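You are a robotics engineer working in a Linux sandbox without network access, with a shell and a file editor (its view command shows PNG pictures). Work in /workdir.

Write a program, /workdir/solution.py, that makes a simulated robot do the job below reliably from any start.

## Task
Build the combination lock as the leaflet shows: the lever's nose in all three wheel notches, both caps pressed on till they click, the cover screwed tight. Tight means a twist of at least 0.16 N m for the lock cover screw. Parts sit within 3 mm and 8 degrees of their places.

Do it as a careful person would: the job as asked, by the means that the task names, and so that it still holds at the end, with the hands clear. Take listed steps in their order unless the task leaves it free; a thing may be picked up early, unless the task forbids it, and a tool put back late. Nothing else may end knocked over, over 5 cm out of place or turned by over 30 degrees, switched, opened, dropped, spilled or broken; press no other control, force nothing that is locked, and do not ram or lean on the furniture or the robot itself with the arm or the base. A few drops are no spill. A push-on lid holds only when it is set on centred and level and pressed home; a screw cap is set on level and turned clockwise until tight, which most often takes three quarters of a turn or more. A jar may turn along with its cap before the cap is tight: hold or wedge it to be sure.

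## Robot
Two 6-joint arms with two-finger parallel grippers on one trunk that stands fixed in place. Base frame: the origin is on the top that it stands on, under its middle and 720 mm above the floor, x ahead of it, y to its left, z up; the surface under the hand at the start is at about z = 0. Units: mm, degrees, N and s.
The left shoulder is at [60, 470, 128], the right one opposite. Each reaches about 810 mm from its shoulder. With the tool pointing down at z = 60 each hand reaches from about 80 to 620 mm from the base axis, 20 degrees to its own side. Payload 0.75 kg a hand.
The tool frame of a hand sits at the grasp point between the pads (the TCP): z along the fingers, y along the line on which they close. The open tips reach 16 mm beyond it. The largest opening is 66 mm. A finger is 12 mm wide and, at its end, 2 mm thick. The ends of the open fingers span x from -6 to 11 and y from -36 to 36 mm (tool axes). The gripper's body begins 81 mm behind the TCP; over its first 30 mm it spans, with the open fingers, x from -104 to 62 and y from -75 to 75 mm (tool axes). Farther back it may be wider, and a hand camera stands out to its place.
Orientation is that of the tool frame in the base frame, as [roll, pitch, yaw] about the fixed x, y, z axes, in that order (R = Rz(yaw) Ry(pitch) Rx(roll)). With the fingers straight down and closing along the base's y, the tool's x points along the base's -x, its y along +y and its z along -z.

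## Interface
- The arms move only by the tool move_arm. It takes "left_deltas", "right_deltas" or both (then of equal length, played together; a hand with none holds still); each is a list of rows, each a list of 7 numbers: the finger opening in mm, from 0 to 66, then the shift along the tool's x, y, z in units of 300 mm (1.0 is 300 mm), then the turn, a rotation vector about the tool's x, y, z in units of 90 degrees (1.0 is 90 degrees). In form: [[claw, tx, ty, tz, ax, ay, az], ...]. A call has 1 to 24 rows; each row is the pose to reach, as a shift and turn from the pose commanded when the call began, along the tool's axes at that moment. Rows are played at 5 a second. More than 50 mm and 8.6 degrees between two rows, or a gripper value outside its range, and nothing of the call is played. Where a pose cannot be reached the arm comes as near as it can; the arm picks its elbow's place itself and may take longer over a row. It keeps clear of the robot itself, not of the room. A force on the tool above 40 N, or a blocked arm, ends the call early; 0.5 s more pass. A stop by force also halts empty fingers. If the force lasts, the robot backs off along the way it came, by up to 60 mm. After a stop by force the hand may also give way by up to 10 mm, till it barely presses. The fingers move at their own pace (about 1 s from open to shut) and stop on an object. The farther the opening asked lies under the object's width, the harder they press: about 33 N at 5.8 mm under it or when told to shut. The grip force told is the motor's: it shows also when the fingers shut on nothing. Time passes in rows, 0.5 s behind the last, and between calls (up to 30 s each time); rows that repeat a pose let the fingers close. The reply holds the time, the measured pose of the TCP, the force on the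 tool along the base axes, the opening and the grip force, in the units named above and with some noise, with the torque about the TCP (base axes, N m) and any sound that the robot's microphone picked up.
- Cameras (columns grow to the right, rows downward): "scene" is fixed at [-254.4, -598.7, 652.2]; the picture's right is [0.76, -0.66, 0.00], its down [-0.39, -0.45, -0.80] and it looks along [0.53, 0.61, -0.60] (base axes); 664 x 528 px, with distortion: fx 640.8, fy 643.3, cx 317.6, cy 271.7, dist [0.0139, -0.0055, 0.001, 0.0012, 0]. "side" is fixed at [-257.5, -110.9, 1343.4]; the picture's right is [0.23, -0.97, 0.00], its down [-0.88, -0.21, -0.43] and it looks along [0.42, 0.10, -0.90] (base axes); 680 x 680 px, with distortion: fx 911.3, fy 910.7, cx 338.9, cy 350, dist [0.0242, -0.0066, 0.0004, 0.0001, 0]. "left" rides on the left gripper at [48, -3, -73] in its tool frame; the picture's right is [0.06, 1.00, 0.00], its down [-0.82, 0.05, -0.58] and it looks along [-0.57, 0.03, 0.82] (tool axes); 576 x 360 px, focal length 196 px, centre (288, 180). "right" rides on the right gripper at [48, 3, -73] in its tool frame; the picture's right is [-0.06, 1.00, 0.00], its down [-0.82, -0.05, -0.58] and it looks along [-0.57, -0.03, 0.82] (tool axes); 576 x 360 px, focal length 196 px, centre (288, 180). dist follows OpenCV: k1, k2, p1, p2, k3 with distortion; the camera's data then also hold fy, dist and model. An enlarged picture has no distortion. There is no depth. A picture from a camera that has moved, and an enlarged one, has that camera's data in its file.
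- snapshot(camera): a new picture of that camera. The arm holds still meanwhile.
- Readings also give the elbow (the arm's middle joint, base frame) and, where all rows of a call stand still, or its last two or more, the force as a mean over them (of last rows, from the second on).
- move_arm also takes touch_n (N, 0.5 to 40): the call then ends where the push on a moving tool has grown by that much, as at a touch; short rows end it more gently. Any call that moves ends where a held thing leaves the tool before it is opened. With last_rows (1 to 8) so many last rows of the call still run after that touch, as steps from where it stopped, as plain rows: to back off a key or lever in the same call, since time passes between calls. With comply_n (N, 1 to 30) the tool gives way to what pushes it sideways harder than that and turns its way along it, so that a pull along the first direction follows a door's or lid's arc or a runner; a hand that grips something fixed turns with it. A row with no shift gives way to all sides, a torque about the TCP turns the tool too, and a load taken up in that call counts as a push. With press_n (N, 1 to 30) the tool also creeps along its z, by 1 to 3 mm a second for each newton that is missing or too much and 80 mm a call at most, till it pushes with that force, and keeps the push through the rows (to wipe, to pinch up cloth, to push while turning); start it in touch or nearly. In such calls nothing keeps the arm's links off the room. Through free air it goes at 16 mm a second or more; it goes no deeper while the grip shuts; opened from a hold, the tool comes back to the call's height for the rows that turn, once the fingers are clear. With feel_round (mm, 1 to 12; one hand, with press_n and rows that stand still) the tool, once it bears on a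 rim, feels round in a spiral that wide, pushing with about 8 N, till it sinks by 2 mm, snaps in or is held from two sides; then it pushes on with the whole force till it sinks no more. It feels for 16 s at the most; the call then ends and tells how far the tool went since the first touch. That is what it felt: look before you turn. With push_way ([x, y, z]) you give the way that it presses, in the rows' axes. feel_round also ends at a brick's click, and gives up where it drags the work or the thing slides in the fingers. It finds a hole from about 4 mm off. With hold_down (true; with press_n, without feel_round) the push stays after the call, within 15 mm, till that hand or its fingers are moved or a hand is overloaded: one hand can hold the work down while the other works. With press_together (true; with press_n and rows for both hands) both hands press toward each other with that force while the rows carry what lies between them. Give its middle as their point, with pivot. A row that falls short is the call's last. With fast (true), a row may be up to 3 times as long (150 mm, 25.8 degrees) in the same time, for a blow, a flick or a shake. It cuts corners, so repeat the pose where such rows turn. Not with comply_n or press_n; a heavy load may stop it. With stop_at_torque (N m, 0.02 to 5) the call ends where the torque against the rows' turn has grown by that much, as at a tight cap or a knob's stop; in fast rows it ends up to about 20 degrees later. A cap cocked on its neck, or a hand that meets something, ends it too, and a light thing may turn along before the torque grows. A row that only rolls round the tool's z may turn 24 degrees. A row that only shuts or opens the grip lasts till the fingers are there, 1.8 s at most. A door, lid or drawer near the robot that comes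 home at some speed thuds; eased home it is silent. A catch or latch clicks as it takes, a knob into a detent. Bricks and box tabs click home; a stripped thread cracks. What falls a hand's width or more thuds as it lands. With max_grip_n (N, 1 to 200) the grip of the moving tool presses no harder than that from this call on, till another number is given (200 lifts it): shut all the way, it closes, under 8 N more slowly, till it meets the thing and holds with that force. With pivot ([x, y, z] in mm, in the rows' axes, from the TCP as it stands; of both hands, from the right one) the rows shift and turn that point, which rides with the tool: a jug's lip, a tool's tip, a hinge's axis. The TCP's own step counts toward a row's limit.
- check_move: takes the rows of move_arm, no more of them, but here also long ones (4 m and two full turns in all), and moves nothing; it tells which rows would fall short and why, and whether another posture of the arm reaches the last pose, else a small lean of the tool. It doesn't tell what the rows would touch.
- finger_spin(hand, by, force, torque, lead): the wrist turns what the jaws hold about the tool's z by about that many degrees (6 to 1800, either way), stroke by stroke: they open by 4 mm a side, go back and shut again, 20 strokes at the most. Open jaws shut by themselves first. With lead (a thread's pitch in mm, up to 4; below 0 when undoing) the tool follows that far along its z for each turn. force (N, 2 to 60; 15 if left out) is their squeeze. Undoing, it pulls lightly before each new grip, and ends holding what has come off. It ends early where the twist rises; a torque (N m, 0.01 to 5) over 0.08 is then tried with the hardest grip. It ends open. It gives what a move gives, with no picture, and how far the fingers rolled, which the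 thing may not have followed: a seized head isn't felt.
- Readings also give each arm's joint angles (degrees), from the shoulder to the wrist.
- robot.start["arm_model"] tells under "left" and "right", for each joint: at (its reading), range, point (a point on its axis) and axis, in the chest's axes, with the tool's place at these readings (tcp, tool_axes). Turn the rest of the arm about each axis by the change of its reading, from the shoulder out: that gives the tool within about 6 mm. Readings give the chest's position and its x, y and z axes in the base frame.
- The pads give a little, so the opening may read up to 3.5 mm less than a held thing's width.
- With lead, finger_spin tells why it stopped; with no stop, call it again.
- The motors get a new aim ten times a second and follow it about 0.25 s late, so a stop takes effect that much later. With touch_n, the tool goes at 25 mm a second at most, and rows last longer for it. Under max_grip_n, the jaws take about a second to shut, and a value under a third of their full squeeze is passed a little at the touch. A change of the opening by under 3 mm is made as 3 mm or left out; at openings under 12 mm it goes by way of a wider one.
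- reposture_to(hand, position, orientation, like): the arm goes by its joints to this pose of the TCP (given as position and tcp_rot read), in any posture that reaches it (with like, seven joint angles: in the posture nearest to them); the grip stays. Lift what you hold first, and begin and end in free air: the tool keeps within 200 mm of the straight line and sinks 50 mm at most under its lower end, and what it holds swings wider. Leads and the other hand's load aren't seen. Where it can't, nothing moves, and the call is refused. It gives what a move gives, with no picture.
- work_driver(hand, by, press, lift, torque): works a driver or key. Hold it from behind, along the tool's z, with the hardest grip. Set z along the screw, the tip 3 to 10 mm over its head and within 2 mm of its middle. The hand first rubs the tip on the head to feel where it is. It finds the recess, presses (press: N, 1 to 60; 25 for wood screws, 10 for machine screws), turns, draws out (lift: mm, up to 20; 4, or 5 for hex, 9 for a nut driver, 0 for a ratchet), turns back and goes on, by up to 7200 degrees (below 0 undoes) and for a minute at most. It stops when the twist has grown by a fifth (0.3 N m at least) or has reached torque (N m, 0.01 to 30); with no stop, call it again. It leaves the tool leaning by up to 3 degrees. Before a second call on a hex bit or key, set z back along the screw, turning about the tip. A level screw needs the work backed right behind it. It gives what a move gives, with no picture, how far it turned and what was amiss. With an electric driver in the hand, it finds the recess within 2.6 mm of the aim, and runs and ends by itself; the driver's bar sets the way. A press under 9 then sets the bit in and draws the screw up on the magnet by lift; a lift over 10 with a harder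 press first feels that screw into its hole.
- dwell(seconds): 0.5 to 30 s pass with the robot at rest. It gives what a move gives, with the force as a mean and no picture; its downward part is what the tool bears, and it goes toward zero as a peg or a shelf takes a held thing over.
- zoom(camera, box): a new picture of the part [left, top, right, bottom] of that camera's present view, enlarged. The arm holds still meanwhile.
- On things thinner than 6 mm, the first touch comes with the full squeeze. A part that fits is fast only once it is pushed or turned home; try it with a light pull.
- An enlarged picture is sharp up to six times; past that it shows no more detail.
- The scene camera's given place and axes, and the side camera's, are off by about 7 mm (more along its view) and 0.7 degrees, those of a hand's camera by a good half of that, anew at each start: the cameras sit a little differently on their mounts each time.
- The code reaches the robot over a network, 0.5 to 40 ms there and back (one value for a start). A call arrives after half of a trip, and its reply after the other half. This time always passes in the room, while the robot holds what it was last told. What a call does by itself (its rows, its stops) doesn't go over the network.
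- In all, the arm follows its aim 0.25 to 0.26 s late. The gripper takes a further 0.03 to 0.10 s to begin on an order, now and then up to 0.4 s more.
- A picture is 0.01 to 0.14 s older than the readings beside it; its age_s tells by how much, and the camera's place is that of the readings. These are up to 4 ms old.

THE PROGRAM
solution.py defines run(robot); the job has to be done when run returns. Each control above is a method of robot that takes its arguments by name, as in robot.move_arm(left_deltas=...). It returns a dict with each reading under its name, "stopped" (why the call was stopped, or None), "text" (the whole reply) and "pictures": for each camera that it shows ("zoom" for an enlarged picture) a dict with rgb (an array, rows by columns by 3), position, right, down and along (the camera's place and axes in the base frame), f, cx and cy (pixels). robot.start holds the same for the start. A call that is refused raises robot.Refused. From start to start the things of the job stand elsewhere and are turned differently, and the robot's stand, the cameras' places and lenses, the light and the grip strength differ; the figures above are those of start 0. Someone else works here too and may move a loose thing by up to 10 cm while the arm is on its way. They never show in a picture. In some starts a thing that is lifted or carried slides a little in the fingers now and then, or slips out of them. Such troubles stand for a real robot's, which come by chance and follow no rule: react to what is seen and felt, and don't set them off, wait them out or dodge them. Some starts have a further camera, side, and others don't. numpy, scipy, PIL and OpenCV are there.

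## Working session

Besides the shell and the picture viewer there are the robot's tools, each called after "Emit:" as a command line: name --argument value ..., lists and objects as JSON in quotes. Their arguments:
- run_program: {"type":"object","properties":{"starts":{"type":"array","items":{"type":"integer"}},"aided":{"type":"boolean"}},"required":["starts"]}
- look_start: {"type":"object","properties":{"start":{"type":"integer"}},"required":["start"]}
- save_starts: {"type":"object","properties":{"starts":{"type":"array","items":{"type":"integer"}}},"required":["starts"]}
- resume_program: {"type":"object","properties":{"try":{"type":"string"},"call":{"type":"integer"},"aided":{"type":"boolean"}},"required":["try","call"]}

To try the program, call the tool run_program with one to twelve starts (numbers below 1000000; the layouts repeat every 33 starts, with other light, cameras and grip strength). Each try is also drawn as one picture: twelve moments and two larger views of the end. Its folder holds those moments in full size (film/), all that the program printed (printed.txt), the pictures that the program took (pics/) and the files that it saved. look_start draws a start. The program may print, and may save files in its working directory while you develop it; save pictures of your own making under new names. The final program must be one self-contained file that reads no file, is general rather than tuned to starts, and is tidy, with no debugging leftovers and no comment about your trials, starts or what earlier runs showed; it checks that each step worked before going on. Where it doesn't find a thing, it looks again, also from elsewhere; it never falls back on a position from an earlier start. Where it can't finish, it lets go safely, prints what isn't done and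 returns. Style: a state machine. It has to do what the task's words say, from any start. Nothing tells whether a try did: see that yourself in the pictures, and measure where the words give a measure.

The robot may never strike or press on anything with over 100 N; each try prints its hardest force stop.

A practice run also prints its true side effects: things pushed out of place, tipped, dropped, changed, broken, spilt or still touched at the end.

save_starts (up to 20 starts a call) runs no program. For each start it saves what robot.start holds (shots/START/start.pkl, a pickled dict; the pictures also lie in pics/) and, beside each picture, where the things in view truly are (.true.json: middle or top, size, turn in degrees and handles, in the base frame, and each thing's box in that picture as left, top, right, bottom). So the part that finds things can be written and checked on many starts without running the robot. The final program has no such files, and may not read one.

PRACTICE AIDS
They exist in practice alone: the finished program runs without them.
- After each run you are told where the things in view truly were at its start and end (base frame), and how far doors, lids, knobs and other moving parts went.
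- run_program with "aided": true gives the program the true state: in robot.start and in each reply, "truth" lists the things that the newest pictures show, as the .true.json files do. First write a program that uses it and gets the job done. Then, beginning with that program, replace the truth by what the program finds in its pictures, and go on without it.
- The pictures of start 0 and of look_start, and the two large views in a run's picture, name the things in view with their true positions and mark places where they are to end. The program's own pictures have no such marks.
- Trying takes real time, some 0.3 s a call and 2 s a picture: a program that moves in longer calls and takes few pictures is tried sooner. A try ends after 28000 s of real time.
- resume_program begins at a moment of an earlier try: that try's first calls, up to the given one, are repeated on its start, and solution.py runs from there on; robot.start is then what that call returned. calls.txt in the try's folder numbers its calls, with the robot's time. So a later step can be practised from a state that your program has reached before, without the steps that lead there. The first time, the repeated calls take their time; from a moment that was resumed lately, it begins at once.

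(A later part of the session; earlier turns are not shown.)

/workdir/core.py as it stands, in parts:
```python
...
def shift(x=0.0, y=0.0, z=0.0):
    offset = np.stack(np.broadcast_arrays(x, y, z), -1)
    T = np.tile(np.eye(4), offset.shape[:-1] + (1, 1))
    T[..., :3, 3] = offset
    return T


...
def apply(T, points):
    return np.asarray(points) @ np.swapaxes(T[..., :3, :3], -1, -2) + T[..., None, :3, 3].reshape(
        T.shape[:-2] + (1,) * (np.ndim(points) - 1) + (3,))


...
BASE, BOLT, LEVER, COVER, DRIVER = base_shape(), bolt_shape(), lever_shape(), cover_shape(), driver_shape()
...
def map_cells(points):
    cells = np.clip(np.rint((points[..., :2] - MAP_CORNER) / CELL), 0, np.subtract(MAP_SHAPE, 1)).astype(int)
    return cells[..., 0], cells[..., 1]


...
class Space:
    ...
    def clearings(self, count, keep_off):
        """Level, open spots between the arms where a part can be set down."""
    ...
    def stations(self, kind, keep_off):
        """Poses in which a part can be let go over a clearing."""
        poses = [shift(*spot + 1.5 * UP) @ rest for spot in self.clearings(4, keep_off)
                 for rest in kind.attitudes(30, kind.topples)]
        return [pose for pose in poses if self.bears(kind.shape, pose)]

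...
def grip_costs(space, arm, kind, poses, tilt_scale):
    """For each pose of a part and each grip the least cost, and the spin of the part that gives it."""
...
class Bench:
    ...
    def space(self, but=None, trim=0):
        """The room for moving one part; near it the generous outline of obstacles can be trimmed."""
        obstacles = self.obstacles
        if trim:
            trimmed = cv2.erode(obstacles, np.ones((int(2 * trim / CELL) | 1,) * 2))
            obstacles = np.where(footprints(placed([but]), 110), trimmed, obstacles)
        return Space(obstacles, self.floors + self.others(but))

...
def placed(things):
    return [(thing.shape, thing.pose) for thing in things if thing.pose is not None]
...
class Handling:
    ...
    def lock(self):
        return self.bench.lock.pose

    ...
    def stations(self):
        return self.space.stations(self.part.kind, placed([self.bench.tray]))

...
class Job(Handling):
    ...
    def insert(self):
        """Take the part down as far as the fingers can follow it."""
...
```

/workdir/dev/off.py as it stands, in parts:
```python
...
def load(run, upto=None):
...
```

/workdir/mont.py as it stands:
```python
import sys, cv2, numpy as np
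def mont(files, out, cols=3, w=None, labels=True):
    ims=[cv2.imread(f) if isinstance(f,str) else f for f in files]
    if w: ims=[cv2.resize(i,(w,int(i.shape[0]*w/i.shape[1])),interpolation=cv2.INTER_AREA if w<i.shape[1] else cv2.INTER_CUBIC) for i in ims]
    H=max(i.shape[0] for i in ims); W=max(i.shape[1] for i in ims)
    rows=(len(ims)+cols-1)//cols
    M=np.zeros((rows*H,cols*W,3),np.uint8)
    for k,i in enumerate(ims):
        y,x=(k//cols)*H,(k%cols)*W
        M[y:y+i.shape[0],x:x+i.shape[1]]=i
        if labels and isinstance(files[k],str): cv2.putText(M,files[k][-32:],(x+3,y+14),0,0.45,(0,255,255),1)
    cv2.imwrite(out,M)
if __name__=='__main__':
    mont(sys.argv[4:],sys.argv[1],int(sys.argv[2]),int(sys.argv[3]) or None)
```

```bash
cd /workdir; cat > /tmp/q1.py <<'E'
import sys; sys.path.insert(0,'/workdir')
from dev.ctx import *
R=Run('042_start86')
for i in range(972,1012):
    n,kw,r=R.L[i]
    if n in('zoom','snapshot'): print(i,n,R.files[i]); continue
    rows=kw.get('left_deltas') or kw.get('right_deltas')
    print(i,n,'L' if 'left_deltas' in kw else 'R',len(rows) if rows else '',r.get('left_position'),r.get('left_wrist_force'),r.get('left_torque'),r.get('left_grip_width'),r.get('left_grip_force'),r.get('left_joint angles',[0])[-1], (r.get('stopped') or '')[:60], [l for l in r['text'].splitlines() if l.startswith('heard')])
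E
./py -W ignore /tmp/q1.py
```

```text
972 zoom /workdir/runs/042_start86/pics/1037_zoom.png
973 move_arm L 15 [298.5, 102.4, 273.4] [7.6, -3.8, 2.4] [0.09, -0.1, -0.12] 45.8 0.1 13.3  []
974 move_arm L 6 [298.6, 103.4, 259.3] [1.6, -0.1, 3.5] [0.03, 0.05, -0.02] 45.8 0.0 9.6  []
975 zoom /workdir/runs/042_start86/pics/1040_zoom.png
976 move_arm L 2 [300.8, 99.3, 264.0] [-5.0, 5.0, -2.6] [-0.07, -0.05, 0.04] 45.8 0.0 14.2  []
977 move_arm L 11 [295.2, 33.7, 227.2] [-4.9, 6.6, -1.6] [0.06, 0.06, -0.08] 45.8 0.0 12.2  []
978 move_arm L 7 [297.9, 12.1, 214.7] [-5.1, 6.8, -1.1] [0.05, 0.07, -0.07] 45.8 0.0 10.7  []
979 move_arm L 2 [298.7, 11.3, 213.5] [-2.3, 6.6, 0.0] [0.02, 0.14, -0.16] 25.1 29.5 10.8  []
980 move_arm R 2 [298.5, 10.8, 213.6] [-1.7, 3.9, 0.1] [0.04, 0.02, -0.13] 25.1 30.5 10.8  []
981 move_arm R 10 [298.4, 10.5, 213.8] [-2.1, 3.3, 0.2] [0.06, -0.04, -0.11] 25.1 29.5 10.8  []
982 move_arm R 24 [298.4, 10.0, 214.1] [-2.1, 3.3, 0.0] [0.04, -0.01, -0.08] 25.1 30.6 10.8  []
983 move_arm L 22 [248.6, 0.6, 253.2] [-5.6, 15.3, -8.1] [-0.12, 0.02, -0.12] 25.1 30.1 144.8  []
984 move_arm L 7 [247.6, -0.5, 233.1] [7.0, -18.9, 6.1] [0.09, 0.0, -0.05] 25.1 30.1 145.1  []
985 zoom /workdir/runs/042_start86/pics/1050_zoom.png
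986 zoom /workdir/runs/042_start86/pics/1051_zoom.png
987 move_arm L 7 [248.0, -2.8, 233.7] [6.9, -17.4, 6.0] [0.13, -0.03, -0.06] 25.1 29.7 144.7  []
988 move_arm L 4 [248.7, -2.7, 228.5] [6.5, -16.4, 6.2] [0.12, 0.08, -0.03] 25.1 29.7 144.7  []
989 move_arm L 4 [248.3, -2.1, 227.6] [1.5, -5.8, 9.1] [-0.15, 0.12, -0.03] 25.0 29.7 144.7  []
990 zoom /workdir/runs/042_start86/pics/1055_zoom.png
991 move_arm L 24 [248.9, -1.9, 226.2] [-1.3, 3.8, -3.3] [-0.12, -0.01, -0.06] 24.8 30.3 100.6 stopped in row 12 (left hand): the torque grew by the amount []
992 zoom /workdir/runs/042_start86/pics/1057_zoom.png
993 move_arm L 6 [248.7, -2.1, 241.3] [-6.0, 15.5, -8.5] [-0.09, -0.03, 0.02] 24.8 29.5 100.7  []
994 reposture_to R  [248.5, -1.4, 241.6] [-3.9, 9.3, -6.1] [-0.13, -0.01, 0.02] 24.8 29.8 100.7  []
995 move_arm L 14 [310.8, 111.5, 249.9] [7.2, -10.0, 3.5] [0.04, 0.1, -0.12] 24.8 29.9 145.3  []
996 move_arm L 7 [310.2, 109.1, 239.8] [5.9, -7.5, 3.9] [0.14, 0.03, -0.05] 24.8 29.6 145.6  []
997 zoom /workdir/runs/042_start86/pics/1062_zoom.png
998 zoom /workdir/runs/042_start86/pics/1063_zoom.png
999 move_arm L 7 [311.8, 110.1, 230.9] [7.1, -9.8, 3.3] [0.11, 0.03, -0.05] 24.8 30.2 145.1  []
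1000 move_arm L 7 [310.5, 107.7, 234.6] [6.4, -8.3, 3.1] [0.13, 0.02, -0.05] 24.8 29.9 145.3  []
1001 move_arm L 7 [310.8, 106.8, 235.1] [5.0, -7.9, 3.0] [0.09, 0.02, -0.09] 24.8 30.1 145.2  []
1002 move_arm L 7 [311.4, 108.4, 231.1] [6.4, -10.4, 3.0] [0.16, 0.02, -0.09] 24.8 30.2 145.2  []
1003 move_arm L 4 [309.8, 108.9, 228.1] [6.0, -9.5, 3.1] [0.04, 0.17, -0.06] 24.8 30.3 145.4  []
1004 move_arm L 4 [309.5, 109.4, 228.0] [2.7, -5.3, 13.3] [0.04, 0.08, 0.05] 24.8 30.3 145.4  []
1005 zoom /workdir/runs/042_start86/pics/1070_zoom.png
1006 move_arm L 24 [311.7, 107.8, 226.7] [-5.2, 5.2, 4.4] [-0.12, -0.12, 0.58] 24.7 29.7 49.3  []
1007 move_arm L 24 [314.0, 108.5, 223.0] [-3.3, 5.7, 2.7] [0.25, -0.17, 0.68] 27.8 29.8 -45.6  []
1008 move_arm L 21 [308.9, 106.3, 218.5] [0.7, -1.1, 2.8] [-0.02, 0.06, 0.07] 0.0 22.9 -94.9 stopped in row 13 (left hand): the held thing left the tool; []
1009 zoom /workdir/runs/042_start86/pics/1074_zoom.png
1010 move_arm L 2 [309.5, 106.0, 218.0] [2.8, -4.4, 3.2] [0.03, 0.1, -0.04] 0.0 22.5 -95.1  []
1011 move_arm L 2 [308.6, 107.3, 218.3] [-1.5, 2.5, -0.9] [0.04, 0.09, -0.03] 42.4 0.1 -95.1  []
```

```bash
cd /workdir; cat > /tmp/q2.py <<'E'
import sys; sys.path.insert(0,'/workdir')
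import glob,pickle,os
for d in sorted(glob.glob('/workdir/runs/03[23]_*')+glob.glob('/workdir/runs/042_*')):
    try: L=pickle.load(open(d+'/log.pkl','rb'))
    except Exception as e: continue
    out=[];last=-5
    for i,(n,kw,r) in enumerate(L):
        if 'stop_at_torque' in kw:
            s='left' if 'left_deltas' in kw else 'right'
            st=r.get('stopped') or ''
            tag=('STOP'+st.split('row ')[1].split(' ')[0]+('' if 'torque' in st else '!')) if st else ''
            out.append(('| ' if i>last+1 else '')+f"{r[s+'_torque'][2]:.2f}/{r[s+'_grip_width']:.0f}{tag}")
            last=i
    print(os.path.basename(d),s[0],' '.join(out))
E
./py -W ignore /tmp/q2.py
```

```text
032_start36 l | 0.16/24 0.37/24 -0.10/24STOP5 | -0.13/24STOP16
032_start45 l | 0.15/26 0.13/25 0.12/25 | 0.34/25 0.67/28 0.79/27 | -0.11/23STOP10 | -0.10/22STOP20
032_start46 l | 0.02/25STOP24 | -0.08/25STOP17
032_start47 l | -0.04/24STOP20 | 0.19/24 -0.02/24STOP12
032_start48 l | 0.16/25 0.49/25 -0.08/25STOP12 | -0.13/24STOP13
032_start50 l | 0.10/25 -0.09/25STOP12 | -0.01/25STOP7
032_start51 l | 0.07/25 0.08/25 -0.08/25STOP20 | -0.03/25STOP9
032_start54 l | -0.06/25STOP9 | 0.05/25 -0.07/25STOP15
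032_start59 l | -0.05/25STOP7 | -0.03/25STOP24
032_start61 l | 0.11/25 0.08/25 0.12/25 | 0.55/25 0.32/28 -0.05/25STOP8 | 0.16/25 -0.06/25STOP12
033_start34 l | 0.16/25 0.10/25 0.10/25 | 0.56/25 -0.03/25STOP12 | -0.03/25STOP11
033_start37 l | 0.11/25 0.16/25 0.14/25 | -0.13/25STOP18 | 0.11/25 -0.08/25STOP14
033_start38 l 
033_start41 l | 0.12/25 -0.07/25STOP18 | 0.00/25STOP22
033_start42 l | 0.02/25STOP20 | -0.07/25STOP15
033_start49 l 
033_start52 l | 0.45/25 -0.01/26STOP12 | -0.07/26STOP10
033_start53 l 
033_start55 l | -0.09/25STOP21 | -0.07/25STOP21
033_start56 l 
033_start57 l | 0.09/25 0.11/25 0.18/25 | 0.18/25 -0.09/25STOP22 | -0.11/25STOP20
033_start60 l | -0.07/25STOP17 | -0.07/25STOP18
042_start33 l | 0.12/25 0.05/25 0.10/25 | -0.04/25STOP10 | -0.03/25STOP14
042_start35 l | 0.14/26 0.10/26 0.12/26 | 0.15/26 0.10/26 0.09/26 | 0.15/26 0.12/26 0.11/26 | 0.14/26 0.14/26 -0.02/26STOP21 | -0.06/26STOP20
042_start39 l | -0.03/25STOP13 | -0.06/25STOP24
042_start40 l | -0.04/25STOP19 | 0.41/25 -0.06/25STOP11
042_start43 l | -0.09/25STOP20 | 0.10/25 -0.07/25STOP13
042_start44 l | -0.12/25STOP12 | -0.04/25STOP8
042_start58 l | 0.13/26 0.14/25 0.13/25 | -0.02/25STOP10 | -0.10/25STOP14
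042_start71 l | 0.14/26 0.08/26 0.12/26 | 0.30/26 -0.04/26STOP12 | -0.11/26STOP20
042_start80 l | 0.09/25 -0.08/25STOP19 | -0.07/25STOP13
042_start82 l | 0.13/25 0.07/25 0.05/25 | 0.05/24 0.34/24 0.13/24 | 0.16/24 -0.05/24STOP4 | 0.09/24 0.12/24 0.11/25 | 0.16/25 0.36/24 0.13/25 | 0.09/24 -0.08/24STOP9
042_start86 l | -0.06/25STOP12 | 0.58/25 0.68/28 0.07/0STOP13!
042_start89 l | 0.34/25 -0.07/26STOP11 | 0.32/25 0.03/26STOP11
```

```bash
cd /workdir; cat > /tmp/q3.py <<'E'
import sys; sys.path.insert(0,'/workdir')
from dev.ctx import *
import core
np.set_printoptions(precision=1, suppress=True, linewidth=200)
R=Run('042_start86'); job=R.job(1121)
part=job.part; print(part.middle, job.driver_home[:3,3], job.bench.lock.middle, job.slack_screws)
for trim,lift in ((0,0),(8,.8),(16,1.6)):
    job.space=sp=job.bench.space(part,trim)
    st=job.stations(); print('clearings',sp.clearings(4,placed([job.bench.tray])),'stations',len(st))
    for arm in job.arms:
        c,s=grip_costs(sp,arm,part.kind,np.array([shift(z=lift)@part.pose,job.driver_home]+st),35)
        print(arm.side,c[:2], np.isfinite(c[2:]).sum(0))
h=sp.height; im=cv2.applyColorMap(np.clip(h*3,0,255).astype('uint8'),cv2.COLORMAP_JET)
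for p in apply(part.pose,DRIVER.skin): cv2.circle(im,tuple(int(c) for c in map_cells(p)[::-1]),1,(255,255,255),-1)
cv2.imwrite('/tmp/h86.png',im[::-1,::-1])
E
./py -W ignore /tmp/q3.py
```

```text
[351.4 230.5  12.8] [ 435.3 -238.4    6.5] [281.6  53.4  40.5] [Part(name='screw 2', kind=<core.Kind object at 0x7f65f12b9f20>, colour=(0.08, -0.02, 1.0), seat=array([[  1.,   0.,   0., -34.],
       [  0.,   1.,   0.,  32.],
       [  0.,   0.,   1.,  85.],
       [  0.,   0.,   0.,   1.]]), mouth=97, drop=6, pose=array([[  0. ,   1. ,   0. , 313.1],
       [ -1. ,   0. ,   0. , 109.7],
       [  0. ,  -0. ,   1. ,  84.3],
       [  0. ,   0. ,   0. ,   1. ]]), leads=[], fitted=True)]
clearings [array([130.,  10.,   0.]), array([130., -40.,   0.]), array([130.,  60.,   0.]), array([90., 90.,  0.])] stations 26
left [[inf inf inf inf inf inf inf inf]
 [inf inf inf inf inf inf inf inf]] [18 19 22 22 24 24  8 13]
right [[inf inf inf inf inf inf inf inf]
 [1.2 2.  0.5 1.3 0.3 1.1 0.6 1.4]] [15 15 21 21 19 19  7 11]
clearings [array([130.,  10.,   0.]), array([130., -40.,   0.]), array([130.,  60.,   0.]), array([90., 90.,  0.])] stations 26
left [[inf inf inf inf inf inf inf inf]
 [inf inf inf inf inf inf inf inf]] [18 19 22 22 24 24  8 13]
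right [[inf inf inf inf inf inf inf inf]
 [1.2 2.  0.5 1.3 0.3 1.1 0.6 1.4]] [15 15 21 21 19 19  7 11]
clearings [array([130.,  10.,   0.]), array([130., -40.,   0.]), array([130.,  60.,   0.]), array([90., 90.,  0.])] stations 26
left [[inf inf inf inf inf inf inf inf]
 [inf inf inf inf inf inf inf inf]] [18 19 22 22 24 24  8 13]
right [[inf inf inf inf inf inf inf inf]
 [1.2 2.  0.5 1.3 0.3 1.1 0.6 1.4]] [15 15 21 21 19 19  7 11]
```

```bash
cd /workdir; for r in 44 58 43 35 71; do echo "--- $r"; grep -n -B6 -A8 "TROUBLE" runs/042_start$r/notes.txt | grep -v "  fit \|RSS\|land " | cut -c1-210 | head -48; done
```

```text
--- 44
172-[183] == choose spacer 2 call 183 t 328.1 real 1167 cpu 211
174-[183] == plan copper wheel call 183 t 328.1 real 1167 cpu 211
175-[183] PLAN copper wheel left 3.9 final tilts [10, 10] [ 62. -14. 148.   4.  55.  18.] [ 66.  27.  84.  -8.  75. -51.] pt [ 3.07 -0.   10.76]
176-[183] == approach copper wheel call 183 t 328.1 real 1167 cpu 211
177-[184]   >> move_arm the left upper arm leant on something, up to 59 N | hardest press of base, trunk or arm so far: 58 N | stops so far: 1 | stopped in row 11 (left hand): the arm was blocked (upper arm on 
178:[184] TROUBLE approach Trouble('the arm was stopped on its way')
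179-[184] == clear copper wheel call 184 t 331.8 real 1169 cpu 211
180-[185]   >> move_arm hardest press of base, trunk or arm so far: 58 N | stops so far: 1
181-[186]   >> move_arm the left upper arm leant on something, up to 43 N | hardest press of base, trunk or arm so far: 58 N | stops so far: 2 | stopped in row 5 (left hand): the arm was blocked (upper arm on s
182:[186] TROUBLE clear Trouble('the arm was stopped while rising')
183-[186] == clear copper wheel call 186 t 334.3 real 1171 cpu 211
184-[187]   >> move_arm hardest press of base, trunk or arm so far: 58 N | stops so far: 2
185-[188]   >> move_arm the left upper arm leant on something, up to 33 N | hardest press of base, trunk or arm so far: 58 N | stops so far: 2
186-[189]   >> move_arm the left upper arm leant on something, up to 37 N | hardest press of base, trunk or arm so far: 58 N | stops so far: 2
187-[190]   >> reposture_to the left upper arm leant on something, up to 33 N | hardest press of base, trunk or arm so far: 58 N | stops so far: 2
188-[191]   >> move_arm the left upper arm leant on something, up to 7 N | hardest press of base, trunk or arm so far: 58 N | stops so far: 2
189-[192]   >> move_arm hardest press of base, trunk or arm so far: 58 N | stops so far: 2
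190-[193]   >> reposture_to hardest press of base, trunk or arm so far: 58 N | stops so far: 2
--
247-[285] == choose copper wheel call 285 t 507.1 real 1375 cpu 260
249-[285] == plan copper wheel call 285 t 507.1 real 1375 cpu 260
250-[285] PLAN copper wheel left 8.6 final tilts [10, 10] [ 68. -13. 148.  -1.  55.  -3.] [ 67.  24.  89. -11.  68. -79.] pt [ 3.07  0.   10.76]
251-[285] == approach copper wheel call 285 t 507.1 real 1382 cpu 265
252-[286]   >> move_arm the left upper arm leant on something, up to 36 N | hardest press of base, trunk or arm so far: 58 N | stops so far: 3 | stopped in row 11 (left hand): the arm was blocked (upper arm on 
253:[286] TROUBLE approach Trouble('the arm was stopped on its way')
254-[286] == clear copper wheel call 286 t 539.7 real 1399 cpu 265
255-[287]   >> move_arm hardest press of base, trunk or arm so far: 58 N | stops so far: 3
256-[288]   >> move_arm the left upper arm leant on something, up to 44 N | hardest press of base, trunk or arm so far: 58 N | stops so far: 4 | stopped in row 5 (left hand): the arm was blocked (upper arm on s
257:[288] TROUBLE clear Trouble('the arm was stopped while rising')
258-[288] == clear copper wheel call 288 t 542.5 real 1402 cpu 265
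259-[289]   >> move_arm hardest press of base, trunk or arm so far: 58 N | stops so far: 4
260-[290]   >> move_arm the left upper arm leant on something, up to 26 N | hardest press of base, trunk or arm so far: 58 N | stops so far: 4
261-[291]   >> move_arm the left upper arm leant on something, up to 27 N | hardest press of base, trunk or arm so far: 58 N | stops so far: 4
262-[292]   >> reposture_to the left upper arm leant on something, up to 22 N | hardest press of base, trunk or arm so far: 58 N | stops so far: 4
263-[293]   >> move_arm the left upper arm leant on something, up to 10 N | hardest press of base, trunk or arm so far: 58 N | stops so far: 4
264-[294]   >> move_arm hardest press of base, trunk or arm so far: 58 N | stops so far: 4
265-[295]   >> reposture_to hardest press of base, trunk or arm so far: 58 N | stops so far: 4
--
807-[587]   >> move_arm hardest press of base, trunk or arm so far: 58 N | stops so far: 4
808-[587]   grip 27.6 32.9 miss [ 0.94  0.   -1.75]
809-[588]   >> move_arm hardest press of base, trunk or arm so far: 58 N | stops so far: 4
810-[588] == align cover call 588 t 1093.8 real 2095 cpu 328
811-[589]   >> move_arm hardest press of base, trunk or arm so far: 58 N | stops so far: 4 | stopped in row 4 (left hand): the held thing left the tool; the commanded pose is now the measured one
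812:[589] TROUBLE align Trouble('the arm was stopped on its way')
813-[589] == put_back cover call 589 t 1095.2 real 2096 cpu 328
814-[590]   >> move_arm hardest press of base, trunk or arm so far: 58 N | stops so far: 4
815-[590] == clear cover call 590 t 1096.2 real 2096 cpu 328
816-[591]   >> move_arm hardest press of base, trunk or arm so far: 58 N | stops so far: 4
--- 58
170-[181] == choose spacer 2 call 181 t 336.8 real 1040 cpu 140
172-[181] == plan copper wheel call 181 t 336.8 real 1040 cpu 140
173-[181] PLAN copper wheel left 3.7 final tilts [10, 10] [ 64. -13. 147.   4.  55.  20.] [ 71.  25.  87.  -7.  76. -37.] pt [ 3.07  0.   10.76]
174-[181] == approach copper wheel call 181 t 336.8 real 1041 cpu 140
175-[182]   >> move_arm the left upper arm leant on something, up to 40 N | hardest press of base, trunk or arm so far: 34 N | stops so far: 1 | stopped in row 10 (left hand): the arm was blocked (upper arm on 
176:[182] TROUBLE approach Trouble('the arm was stopped on its way')
177-[182] == clear copper wheel call 182 t 340.6 real 1044 cpu 140
178-[183]   >> move_arm hardest press of base, trunk or arm so far: 34 N | stops so far: 1
179-[184]   >> move_arm the left upper arm leant on something, up to 46 N | hardest press of base, trunk or arm so far: 45 N | stops so far: 2 | stopped in row 5 (left hand): the arm was blocked (upper arm on s
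180:[184] TROUBLE clear Trouble('the arm was stopped while rising')
181-[184] == clear copper wheel call 184 t 343.1 real 1045 cpu 140
182-[185]   >> move_arm hardest press of base, trunk or arm so far: 45 N | stops so far: 2
183-[186]   >> move_arm the left upper arm leant on something, up to 32 N | hardest press of base, trunk or arm so far: 45 N | stops so far: 2
184-[187]   >> move_arm the left upper arm leant on something, up to 36 N | hardest press of base, trunk or arm so far: 45 N | stops so far: 2
185-[188]   >> reposture_to the left upper arm leant on something, up to 32 N | hardest press of base, trunk or arm so far: 45 N | stops so far: 2
186-[189]   >> move_arm the left upper arm leant on something, up to 9 N | hardest press of base, trunk or arm so far: 45 N | stops so far: 2
187-[190]   >> move_arm hardest press of base, trunk or arm so far: 45 N | stops so far: 2
188-[191]   >> reposture_to hardest press of base, trunk or arm so far: 45 N | stops so far: 2
--- 43
532-[410]   hollow 0.34 flipped 0.01 1.0
533-[410] == look_closer plunger call 410 t 741.3 real 1430 cpu 144
534-[416] CLOSER plunger [ 279. -292.] 3 0.0 False
535-[416] == plan plunger call 416 t 753.3 real 1448 cpu 149
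536-[416] == look_closer plunger call 416 t 753.3 real 1448 cpu 149
537:[416] TROUBLE look_closer Trouble('the plunger is not to be seen')
538-[416] == clear plunger call 416 t 753.3 real 1448 cpu 149
539-[421] == survey plunger call 421 t 764.8 real 1457 cpu 149
541-[512] CAL 0.23579497217441972 [array([ 1.95,  0.21,  0.36, -2.97, -2.03, -3.35]), array([-1.34,  0.01, -0.22,  1.66,  3.82, -0.21])] [array([-0.07,  0.44,  0.84,  0.16, -0.36, -0.  ]), array([ 0.09, -0.43, 
542-[512] FOUND plunger [(340, -306, 0.76, 0.64)] [ 339.19 -305.98    0.05   -0.02   -0.01   -0.  ]
543-[512] FOUND screw 1 [(230, -240, 0.41, 0.39), (-31, 203, 0.24, 0.0), (-39, 230, 0.22, 0.0), (237, -92, 0.19, 0.06), (238, 288, 0.18, 0.15), (235, 277, 0.18, 0.14), (275, -52, 0.15, 0.22), (255, 367, 0.14, 0
544-[512] FOUND screw 2 [(-31, 203, 0.24, 0.0), (-39, 230, 0.22, 0.0), (237, -92, 0.19, 0.06), (238, 288, 0.18, 0.15), (235, 277, 0.18, 0.14), (275, -52, 0.15, 0.22), (255, 367, 0.14, 0.15), (224, -260, 0.14, 0
545-[512] == choose plunger call 512 t 926.3 real 1656 cpu 196
--
701-[643] TURN [-1.   -0.19 -0.01] height -1.6 False
702-[643] == choose screw 1 call 643 t 1232.0 real 2153 cpu 225
704-[643] == plan screw 2 call 643 t 1232.0 real 2153 cpu 225
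705-[643] PLAN screw 2 right 25.2 [133.32 -41.92   6.95] tilts [33, 33] [115.  15. 122. -52.  30. -92.] [ 66.  19. 115.  47.  41.  78.] pt [ 4.15 -0.3  14.49]
706-[643] == approach screw 2 call 643 t 1232.0 real 2169 cpu 236
707:[644] TROUBLE approach Trouble('there is no clear way')
708-[644] == clear screw 2 call 644 t 1244.6 real 2175 cpu 237
709-[651] == survey screw 2 call 651 t 1254.0 real 2182 cpu 237
711-[743] CAL 0.27008407136775536 [array([ 1.97,  0.24,  0.4 , -3.03, -2.09, -3.49]), array([-1.33,  0.  , -0.2 ,  1.58,  3.84, -0.24])] [array([-0.07,  0.28,  1.1 ,  0.14, -0.32, -0.  ]), array([ 0.09, -0.27, 
712-[743] FOUND screw 2 [(224, -351, 0.18, 0.33), (-21, 80, 0.17, 0.0), (-25, 95, 0.14, 0.0), (422, 203, 0.13, 0.05), (-55, 40, 0.13, 0.3), (212, -259, 0.12, 0.12), (515, -371, 0.12, 0.0), (342, -262, 0.12, 0.1
713-[743] FOUND screw 2 [(486, -84, 0.53, 0.0), (483, 38, 0.45, 0.0), (54, -58, 0.36, 0.0), (587, -147, 0.35, 0.0), (504, 116, 0.35, 0.0), (549, -207, 0.34, 0.0), (482, -63, 0.32, 0.0), (511, 318, 0.3, 0.0), (4
714-[743] == choose screw 2 call 743 t 1425.3 real 2358 cpu 275
--- 35
704-[538] PLAN screw 2 left 10.0 final tilts [51, 25] [  63.   12.  139.   95.   42. -143.] [ 68.  25.  84. -23.  83. -61.] pt [ 4.87  0.   13.66]
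705-[539] == approach screw 2 call 539 t 1011.6 real 2095 cpu 273
708-[542] AT screw 2 0.37 145
709-[542] == look_closer screw 2 call 542 t 1018.4 real 2100 cpu 273
710:[546] TROUBLE look_closer Trouble('there is no clear way')
711-[546] == clear screw 2 call 546 t 1025.4 real 2105 cpu 274
712-[551] == survey screw 2 call 551 t 1034.7 real 2113 cpu 274
714-[643] CAL 0.3849771430514174 [array([-0.08,  0.18, -0.01, -1.11,  3.13,  0.63]), array([ 0.62, -0.1 ,  0.05, -0.74,  1.34,  2.56])] [array([ 0.02, -0.95,  0.82,  0.25, -0.14, -0.  ]), array([-0.02,  0.96, -
715-[643] FOUND screw 2 [(94, 93, 0.27, 0.31), (253, -80, 0.22, 0.0), (218, -154, 0.21, 0.01), (248, 391, 0.14, 0.02), (298, -83, 0.14, 0.0), (219, -105, 0.13, 0.0), (413, 373, 0.13, 0.0), (90, 83, 0.13, 0.3), 
716-[643] FOUND screw 2 [(300, -43, 0.36, 0.25), (306, 501, 0.31, 0.0), (301, -23, 0.29, 0.28), (309, -21, 0.29, 0.3), (495, -62, 0.28, 0.0), (54, -68, 0.26, 0.0), (504, 125, 0.25, 0.0), (504, 2, 0.25, 0.0), (5
717-[643] == choose screw 2 call 643 t 1198.1 real 2295 cpu 320
--
720-[643] PLAN screw 2 left 10.1 final tilts [51, 25] [  63.   13.  139.   96.   42. -143.] [ 68.  24.  84. -23.  82. -62.] pt [ 4.87  0.   13.66]
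721-[643] == approach screw 2 call 643 t 1198.1 real 2306 cpu 331
724-[646] AT screw 2 0.36 144
725-[646] == look_closer screw 2 call 646 t 1234.9 real 2330 cpu 331
726:[650] TROUBLE look_closer Trouble('there is no clear way')
727-[650] == clear screw 2 call 650 t 1242.1 real 2336 cpu 332
728-[655] == survey screw 2 call 655 t 1251.5 real 2343 cpu 332
730-[747] CAL 0.3544964113170996 [array([-0.25,  0.76, -0.18, -1.12,  3.27,  0.48]), array([ 0.57,  0.52,  0.02, -0.81,  1.21,  1.83])] [array([ 0.  , -1.92,  1.35,  0.41,  0.25, -0.  ]), array([ 0.03,  1.92, -
731-[747] FOUND screw 2 [(97, 92, 0.33, 0.27), (570, -187, 0.26, 0.0), (565, -186, 0.14, 0.0), (264, -45, 0.13, 0.12), (-31, 71, 0.11, 0.0), (310, 223, 0.11, 0.0), (349, -181, 0.1, 0.04), (231, 303, 0.09, 0.01)
732-[747] FOUND screw 2 [(477, 1, 0.43, 0.0), (57, -61, 0.43, 0.0), (477, -115, 0.41, 0.0), (474, -94, 0.41, 0.0), (491, -33, 0.33, 0.0), (542, -192, 0.32, 0.0), (337, 275, 0.32, 0.0), (485, -136, 0.3, 0.0), (4
733-[747] == choose screw 2 call 747 t 1422.1 real 2553 cpu 392
--
740-[750] AT screw 2 0.28 207
741-[750] == look_closer screw 2 call 750 t 1456.6 real 2582 cpu 402
742-[757] CLOSER screw 2 [ 439. -176.] 3 0.39 [ 439.14 -164.96    2.64   74.38   47.5   -95.19]
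743-[757]     hue screw 2 [ 1.01 -0.06] 0.39
744-[757] == plan screw 2 call 757 t 1470.5 real 2606 cpu 413
745-[757] == look_closer screw 2 call 757 t 1470.5 real 2606 cpu 413
746:[762] TROUBLE look_closer Trouble('there is no clear way')
747-[762] == clear screw 2 call 762 t 1492.4 real 2622 cpu 413
748-[767] == survey screw 2 call 767 t 1501.8 real 2628 cpu 413
750-[860] CAL 0.3982472114793007 [array([-0.12,  0.24, -0.03, -1.09,  3.13,  0.49]), array([ 0.59,  0.14,  0.06, -0.75,  1.27,  2.03])] [array([ 0.03, -1.27,  0.48,  0.32, -0.26,  0.  ]), array([-0.02,  1.28, -
751-[860] FOUND screw 2 [(95, 90, 0.23, 0.32), (413, 372, 0.14, 0.0), (519, -79, 0.12, 0.14), (290, -85, 0.11, 0.0), (230, 303, 0.11, 0.01), (311, 223, 0.11, 0.0), (312, 453, 0.11, 0.0), (249, 391, 0.11, 0.01),
752-[860] FOUND screw 2 [(521, -223, 0.48, 0.0), (486, -20, 0.38, 0.0), (499, 267, 0.32, 0.0), (489, 54, 0.31, 0.0), (505, -156, 0.29, 0.0), (42, -57, 0.27, 0.0), (505, -64, 0.25, 0.0), (534, -197, 0.23, 0.0), 
753-[860] == choose screw 2 call 860 t 1675.3 real 2812 cpu 451
--- 71
601-[488] == plan screw 2 call 488 t 958.1 real 1954 cpu 218
602-[488] == look_closer screw 2 call 488 t 958.1 real 1954 cpu 218
603-[495] CLOSER screw 2 [ 371. -177.] 3 0.27 [ 346.   -193.03   23.63  -55.74   51.4    80.51]
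604-[495]     hue screw 2 [ 0.34 -0.3 ] 0.27
605-[495] == plan screw 2 call 495 t 979.7 real 1982 cpu 228
606-[495] == look_closer screw 2 call 495 t 979.7 real 1982 cpu 228
607:[495] TROUBLE look_closer Trouble('the screw 2 is not to be seen')
608-[495] == clear screw 2 call 495 t 979.7 real 1982 cpu 228
609-[500] == survey screw 2 call 500 t 996.9 real 1994 cpu 228
611-[589] CAL 0.3086329384365188 [array([-1.2 , -0.32, -0.02,  5.67, -0.28,  4.81]), array([-0.96, -0.27, -0.28,  1.29,  2.83, -1.42])] [array([ 0.  ,  3.71,  0.58, -0.11,  0.15,  0.  ]), array([-0.01, -3.71, -
612-[589] FOUND screw 2 [(-26, -57, 0.17, 0.0), (276, 224, 0.12, 0.01), (281, -108, 0.11, 0.0), (202, 210, 0.11, 0.03), (316, -111, 0.1, 0.03), (509, -57, 0.1, 0.18), (155, 310, 0.09, 0.01), (365, 367, 0.09, 0.
613-[589] FOUND screw 2 [(301, -44, 0.5, 0.0), (486, -138, 0.38, 0.0), (303, -21, 0.32, 0.0), (478, 97, 0.31, 0.0), (466, 128, 0.3, 0.0), (593, 299, 0.29, 0.0), (53, -68, 0.29, 0.0), (202, 153, 0.27, 0.0), (494
614-[589] == choose screw 2 call 589 t 1157.7 real 2174 cpu 270
--
633-[601] PLAN screw 2 left 10.9 final tilts [46, 30] [  68.   10.  139.   95.   33. -134.] [43. 26. 84. 28. 82. 65.] pt [ 4.75  0.   13.6 ]
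634-[603] == approach screw 2 call 603 t 1227.7 real 2238 cpu 291
637-[606] AT screw 2 0.38 148
638-[606] == look_closer screw 2 call 606 t 1234.3 real 2243 cpu 291
639:[610] TROUBLE look_closer Trouble('there is no clear way')
640-[610] == clear screw 2 call 610 t 1241.5 real 2249 cpu 291
641-[615] == survey screw 2 call 615 t 1251.0 real 2254 cpu 291
643-[706] CAL 0.26669433014724775 [array([-1.14, -0.6 ,  0.13,  5.56, -0.28,  4.82]), array([-0.96, -0.42, -0.2 ,  1.41,  2.79, -1.42])] [array([ 0.01,  3.45, -0.11, -0.02,  0.29,  0.  ]), array([-0.  , -3.44, 
644-[706] FOUND screw 2 [(90, 93, 0.29, 0.33), (202, 212, 0.12, 0.04), (518, -372, 0.12, 0.0), (-37, 76, 0.11, 0.0), (504, 249, 0.1, 0.22), (187, 239, 0.1, 0.0), (580, 292, 0.1, 0.25), (265, 319, 0.1, 0.03), (3
645-[706] FOUND screw 2 [(477, -119, 0.46, 0.0), (466, 119, 0.4, 0.0), (482, -18, 0.35, 0.0), (53, -61, 0.34, 0.0), (64, -61, 0.32, 0.0), (477, -83, 0.29, 0.18), (44, -103, 0.29, 0.0), (73, -10, 0.27, 0.0), (47
646-[706] == choose screw 2 call 706 t 1422.9 real 2449 cpu 332
--
649-[706] PLAN screw 2 left 11.3 final tilts [46, 30] [  68.   10.  139.   95.   33. -134.] [43. 25. 84. 28. 82. 65.] pt [ 4.75  0.   14.6 ]
650-[706] == approach screw 2 call 706 t 1422.9 real 2462 cpu 344
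653-[709] AT screw 2 0.35 148
654-[709] == look_closer screw 2 call 709 t 1459.5 real 2485 cpu 344
655:[713] TROUBLE look_closer Trouble('there is no clear way')
656-[713] == clear screw 2 call 713 t 1466.8 real 2492 cpu 345
657-[718] == survey screw 2 call 718 t 1476.3 real 2499 cpu 345
659-[810] CAL 0.31071699173941986 [array([-1.17, -0.47,  0.05,  5.61, -0.28,  4.77]), array([-0.99, -0.03, -0.25,  1.38,  2.8 , -1.87])] [array([ 0.  ,  3.55,  0.1 , -0.06,  0.19,  0.  ]), array([-0.01, -3.54, 
660-[810] FOUND screw 2 [(-52, 404, 0.19, 0.29), (89, 91, 0.18, 0.36), (273, -259, 0.1, 0.0), (264, 318, 0.1, 0.03), (-38, 386, 0.09, 0.0), (322, -284, 0.09, 0.0), (315, -120, 0.09, 0.0), (507, -120, 0.09, 0.15
661-[810] FOUND screw 2 [(480, -21, 0.4, 0.0), (478, 54, 0.33, 0.0), (499, -153, 0.33, 0.0), (526, -210, 0.29, 0.0), (13, 357, 0.27, 0.0), (37, -57, 0.26, 0.0), (-20, 380, 0.25, 0.0), (259, 252, 0.24, 0.0), (28
662-[810] == choose screw 2 call 810 t 1649.9 real 2681 cpu 384
```

```bash
cd /workdir; grep -l "leant" runs/*/notes.txt; grep -h "leant" runs/042_start44/notes.txt | head -3; cat > /tmp/q4.py <<'E'
import sys; sys.path.insert(0,'/workdir')
from dev.ctx import *
for run,rg in (('042_start44',list(range(182,194))+list(range(284,290))),('042_start58',range(180,186))):
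  R=Run(run)
  for i in rg:
    n,kw,r=R.L[i]
    if n in('zoom','snapshot'): print(i,n,R.files[i]); continue
    rows=kw.get('left_deltas') or kw.get('right_deltas')
    print(i,n,'L' if 'left_deltas' in kw else 'R',len(rows) if rows else '',r.get('left_position'),r.get('left_joint angles'),r.get('left_elbow'), 'R', r.get('right_position'), r.get('right_elbow'))
print(R.L[182][2]['text'])
E
./py -W ignore /tmp/q4.py; ls runs/042_start44 | grep -v "state_\|ov" ; ls runs/042_start44/film
```

```text
runs/031_start28/notes.txt
runs/042_start44/notes.txt
runs/042_start58/notes.txt
[184]   >> move_arm the left upper arm leant on something, up to 59 N | hardest press of base, trunk or arm so far: 58 N | stops so far: 1 | stopped in row 11 (left hand): the arm was blocked (upper arm on something outside); the commanded pose is now the measured one
[186]   >> move_arm the left upper arm leant on something, up to 43 N | hardest press of base, trunk or arm so far: 58 N | stops so far: 2 | stopped in row 5 (left hand): the arm was blocked (upper arm on something outside); the commanded pose is now the measured one
[188]   >> move_arm the left upper arm leant on something, up to 33 N | hardest press of base, trunk or arm so far: 58 N | stops so far: 2
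182 zoom /workdir/runs/042_start44/pics/214_zoom.png
183 zoom /workdir/runs/042_start44/pics/215_zoom.png
184 move_arm L 13 [135.9, 289.7, 135.7] [62.5, -22.7, 0.0, 131.2, 4.7, 79.8, 17.3] [31.9, 524.0, 428.0] R [379.4, -371.5, 231.1] [91.7, -460.0, 432.0]
185 move_arm L 2 [135.9, 289.5, 135.9] [62.5, -22.7, 0.0, 131.1, 4.7, 79.9, 17.3] [31.9, 524.0, 428.0] R [379.4, -371.6, 231.1] [91.7, -460.0, 432.0]
186 move_arm L 5 [138.0, 285.3, 171.6] [62.4, -22.7, 0.0, 124.2, 4.7, 88.1, 17.8] [31.9, 524.0, 428.0] R [379.4, -371.5, 231.1] [91.7, -460.0, 432.0]
187 move_arm L 2 [138.0, 285.3, 171.3] [62.4, -22.7, 0.0, 124.3, 4.7, 88.0, 17.8] [31.9, 524.0, 428.0] R [379.4, -371.6, 231.1] [91.7, -460.0, 432.0]
188 move_arm L 5 [138.0, 285.4, 209.8] [62.4, -22.7, 0.0, 117.1, 4.7, 96.8, 18.5] [31.9, 524.0, 428.0] R [379.4, -371.6, 231.1] [91.7, -460.0, 432.0]
189 move_arm L 2 [138.0, 285.3, 209.8] [62.4, -22.7, 0.0, 117.1, 4.7, 96.8, 18.5] [31.9, 524.0, 428.0] R [379.4, -371.6, 231.1] [91.7, -460.0, 432.0]
190 reposture_to R  [137.8, 285.2, 209.7] [62.4, -22.7, 0.0, 117.1, 4.8, 96.7, 18.5] [31.9, 524.0, 428.0] R [379.4, -371.5, 231.1] [91.7, -460.0, 432.0]
191 move_arm L 10 [387.7, 363.8, 231.6] [17.4, -4.4, 0.0, 94.5, 1.0, 87.6, -9.3] [95.0, 459.1, 432.1] R [379.4, -371.6, 231.1] [91.7, -460.0, 432.0]
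192 move_arm R 2 [387.8, 363.8, 231.7] [17.4, -4.3, 0.0, 94.4, 1.0, 87.6, -9.3] [95.0, 459.1, 432.1] R [379.5, -371.5, 230.6] [93.0, -459.9, 431.9]
193 reposture_to R  [387.9, 363.8, 231.7] [17.4, -4.3, 0.0, 94.4, 1.0, 87.6, -9.3] [95.0, 459.1, 432.1] R [379.4, -371.5, 230.6] [93.0, -459.9, 431.9]
284 zoom /workdir/runs/042_start44/pics/324_zoom.png
285 move_arm R 23 [386.2, 366.4, 231.4] [17.0, -5.0, 0.0, 95.3, 1.0, 87.2, -9.1] [91.9, 460.1, 432.0] R [381.6, -373.0, 230.5] [95.1, -460.0, 431.9]
286 move_arm L 14 [159.2, 294.3, 144.1] [60.1, -22.9, 0.0, 129.4, 0.5, 80.4, -5.2] [29.2, 523.9, 427.9] R [380.0, -374.2, 230.5] [93.0, -459.9, 432.0]
287 move_arm L 2 [159.2, 293.8, 144.4] [60.1, -22.9, 0.0, 129.3, 0.6, 80.4, -5.2] [29.2, 523.9, 427.9] R [380.0, -374.3, 230.5] [93.0, -459.9, 432.0]
288 move_arm L 5 [160.6, 291.2, 183.6] [60.0, -22.9, 0.0, 121.8, 0.6, 89.5, -5.6] [29.2, 523.9, 427.9] R [380.0, -374.2, 230.5] [93.0, -459.9, 432.0]
289 move_arm L 2 [160.7, 291.1, 183.6] [60.0, -22.9, 0.0, 121.8, 0.6, 89.5, -5.6] [29.2, 523.9, 427.9] R [380.0, -374.3, 230.6] [93.0, -459.9, 432.0]
180 zoom /workdir/runs/042_start58/pics/212_zoom.png
181 zoom /workdir/runs/042_start58/pics/213_zoom.png
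182 move_arm L 12 [130.9, 286.9, 132.3] [65.4, -22.0, 0.0, 131.3, 3.5, 79.4, 21.3] [36.0, 521.8, 428.0] R [379.0, -369.4, 230.9] [92.1, -460.1, 432.0]
183 move_arm L 2 [131.4, 286.1, 133.1] [65.4, -22.0, 0.0, 131.1, 3.4, 79.4, 21.3] [36.0, 521.8, 428.0] R [379.0, -369.5, 230.9] [92.1, -460.1, 432.0]
184 move_arm L 5 [132.6, 282.3, 163.2] [65.3, -22.0, 0.0, 125.3, 3.5, 86.5, 21.8] [36.0, 521.8, 428.0] R [379.0, -369.4, 230.9] [92.1, -460.1, 432.0]
185 move_arm L 2 [132.6, 282.3, 162.9] [65.3, -22.0, 0.0, 125.3, 3.5, 86.4, 21.8] [36.0, 521.8, 428.0] R [379.0, -369.5, 230.9] [92.1, -460.1, 432.0]
t: 340.6
left_position: [130.9, 286.9, 132.3]
left_tcp_rot: [179.9, -9.3, 136.9]
left_wrist_force: [-0.4, 4.4, -0.9]
left_torque: [0.01, 0.07, -0.11]
left_grip_width: 64.2
left_grip_force: 0.1
left_joint angles: [65.4, -22.0, 0.0, 131.3, 3.5, 79.4, 21.3]
left_elbow: [36.0, 521.8, 428.0]
right_position: [379.0, -369.4, 230.9]
right_tcp_rot: [-180.0, 0.4, -154.9]
right_wrist_force: [-0.2, -0.4, 0.0]
right_torque: [-0.01, 0.02, 0.02]
right_grip_width: 65.9
right_grip_force: 0.2
right_joint angles: [17.4, -5.0, 0.0, 95.2, 0.1, 89.4, -7.7]
right_elbow: [92.1, -460.1, 432.0]
left joints allow a turn about the tool's z of: [190.0, -150.0]
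the left upper arm leant on something, up to 40 N
chest position: [0.1, -0.1, 128.1]
chest axes: [[1.0, 0.0001, 0.0], [-0.0001, 1.0, 0.0], [0.0, 0.0, 1.0]]
hardest press of base, trunk or arm so far: 34 N
stops so far: 1
stopped in row 10 (left hand): the arm was blocked (upper arm on something outside); the commanded pose is now the measured one
calls.txt
film
film.png
log.pkl
notes.txt
pics
printed.txt
solution.py
00_0s.png
01_56s.png
02_96s.png
03_164s.png
04_286s.png
05_397s.png
06_639s.png
07_843s.png
08_1041s.png
09_1313s.png
10_1534s.png
11_1846s.png
```

```bash
cd /workdir; grep -h "leant" runs/031_start28/notes.txt | cut -c1-250 | head -4; grep -n -B3 "leant" runs/031_start28/notes.txt | head -8 | cut -c1-200; ls runs/042_start44/pics | head -5; python3 mont.py /tmp/m.png 2 760 runs/042_start44/pics/000_scene.png runs/042_start44/film/04_286s.png runs/042_start58/pics/000_scene.png start0/pics/000_scene.png; cat runs/042_start44/printed.txt | tail -5
```

```text
[543]   >> move_arm the left upper arm leant on something, up to 23 N | stops so far: 1 | stopped in row 6 (left hand): the arm was blocked; the commanded pose is now the measured one
740-[525] == clear spring call 525 t 871.2 real 1446 cpu 140
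741-[530] == survey spring call 530 t 883.4 real 1454 cpu 140
742-[530] RSS 344
743:[543]   >> move_arm the left upper arm leant on something, up to 23 N | stops so far: 1 | stopped in row 6 (left hand): the arm was blocked; the commanded pose is now the measured one
000_left.json
000_left.png
000_right.json
000_right.png
000_scene.json
The lock is built.
```

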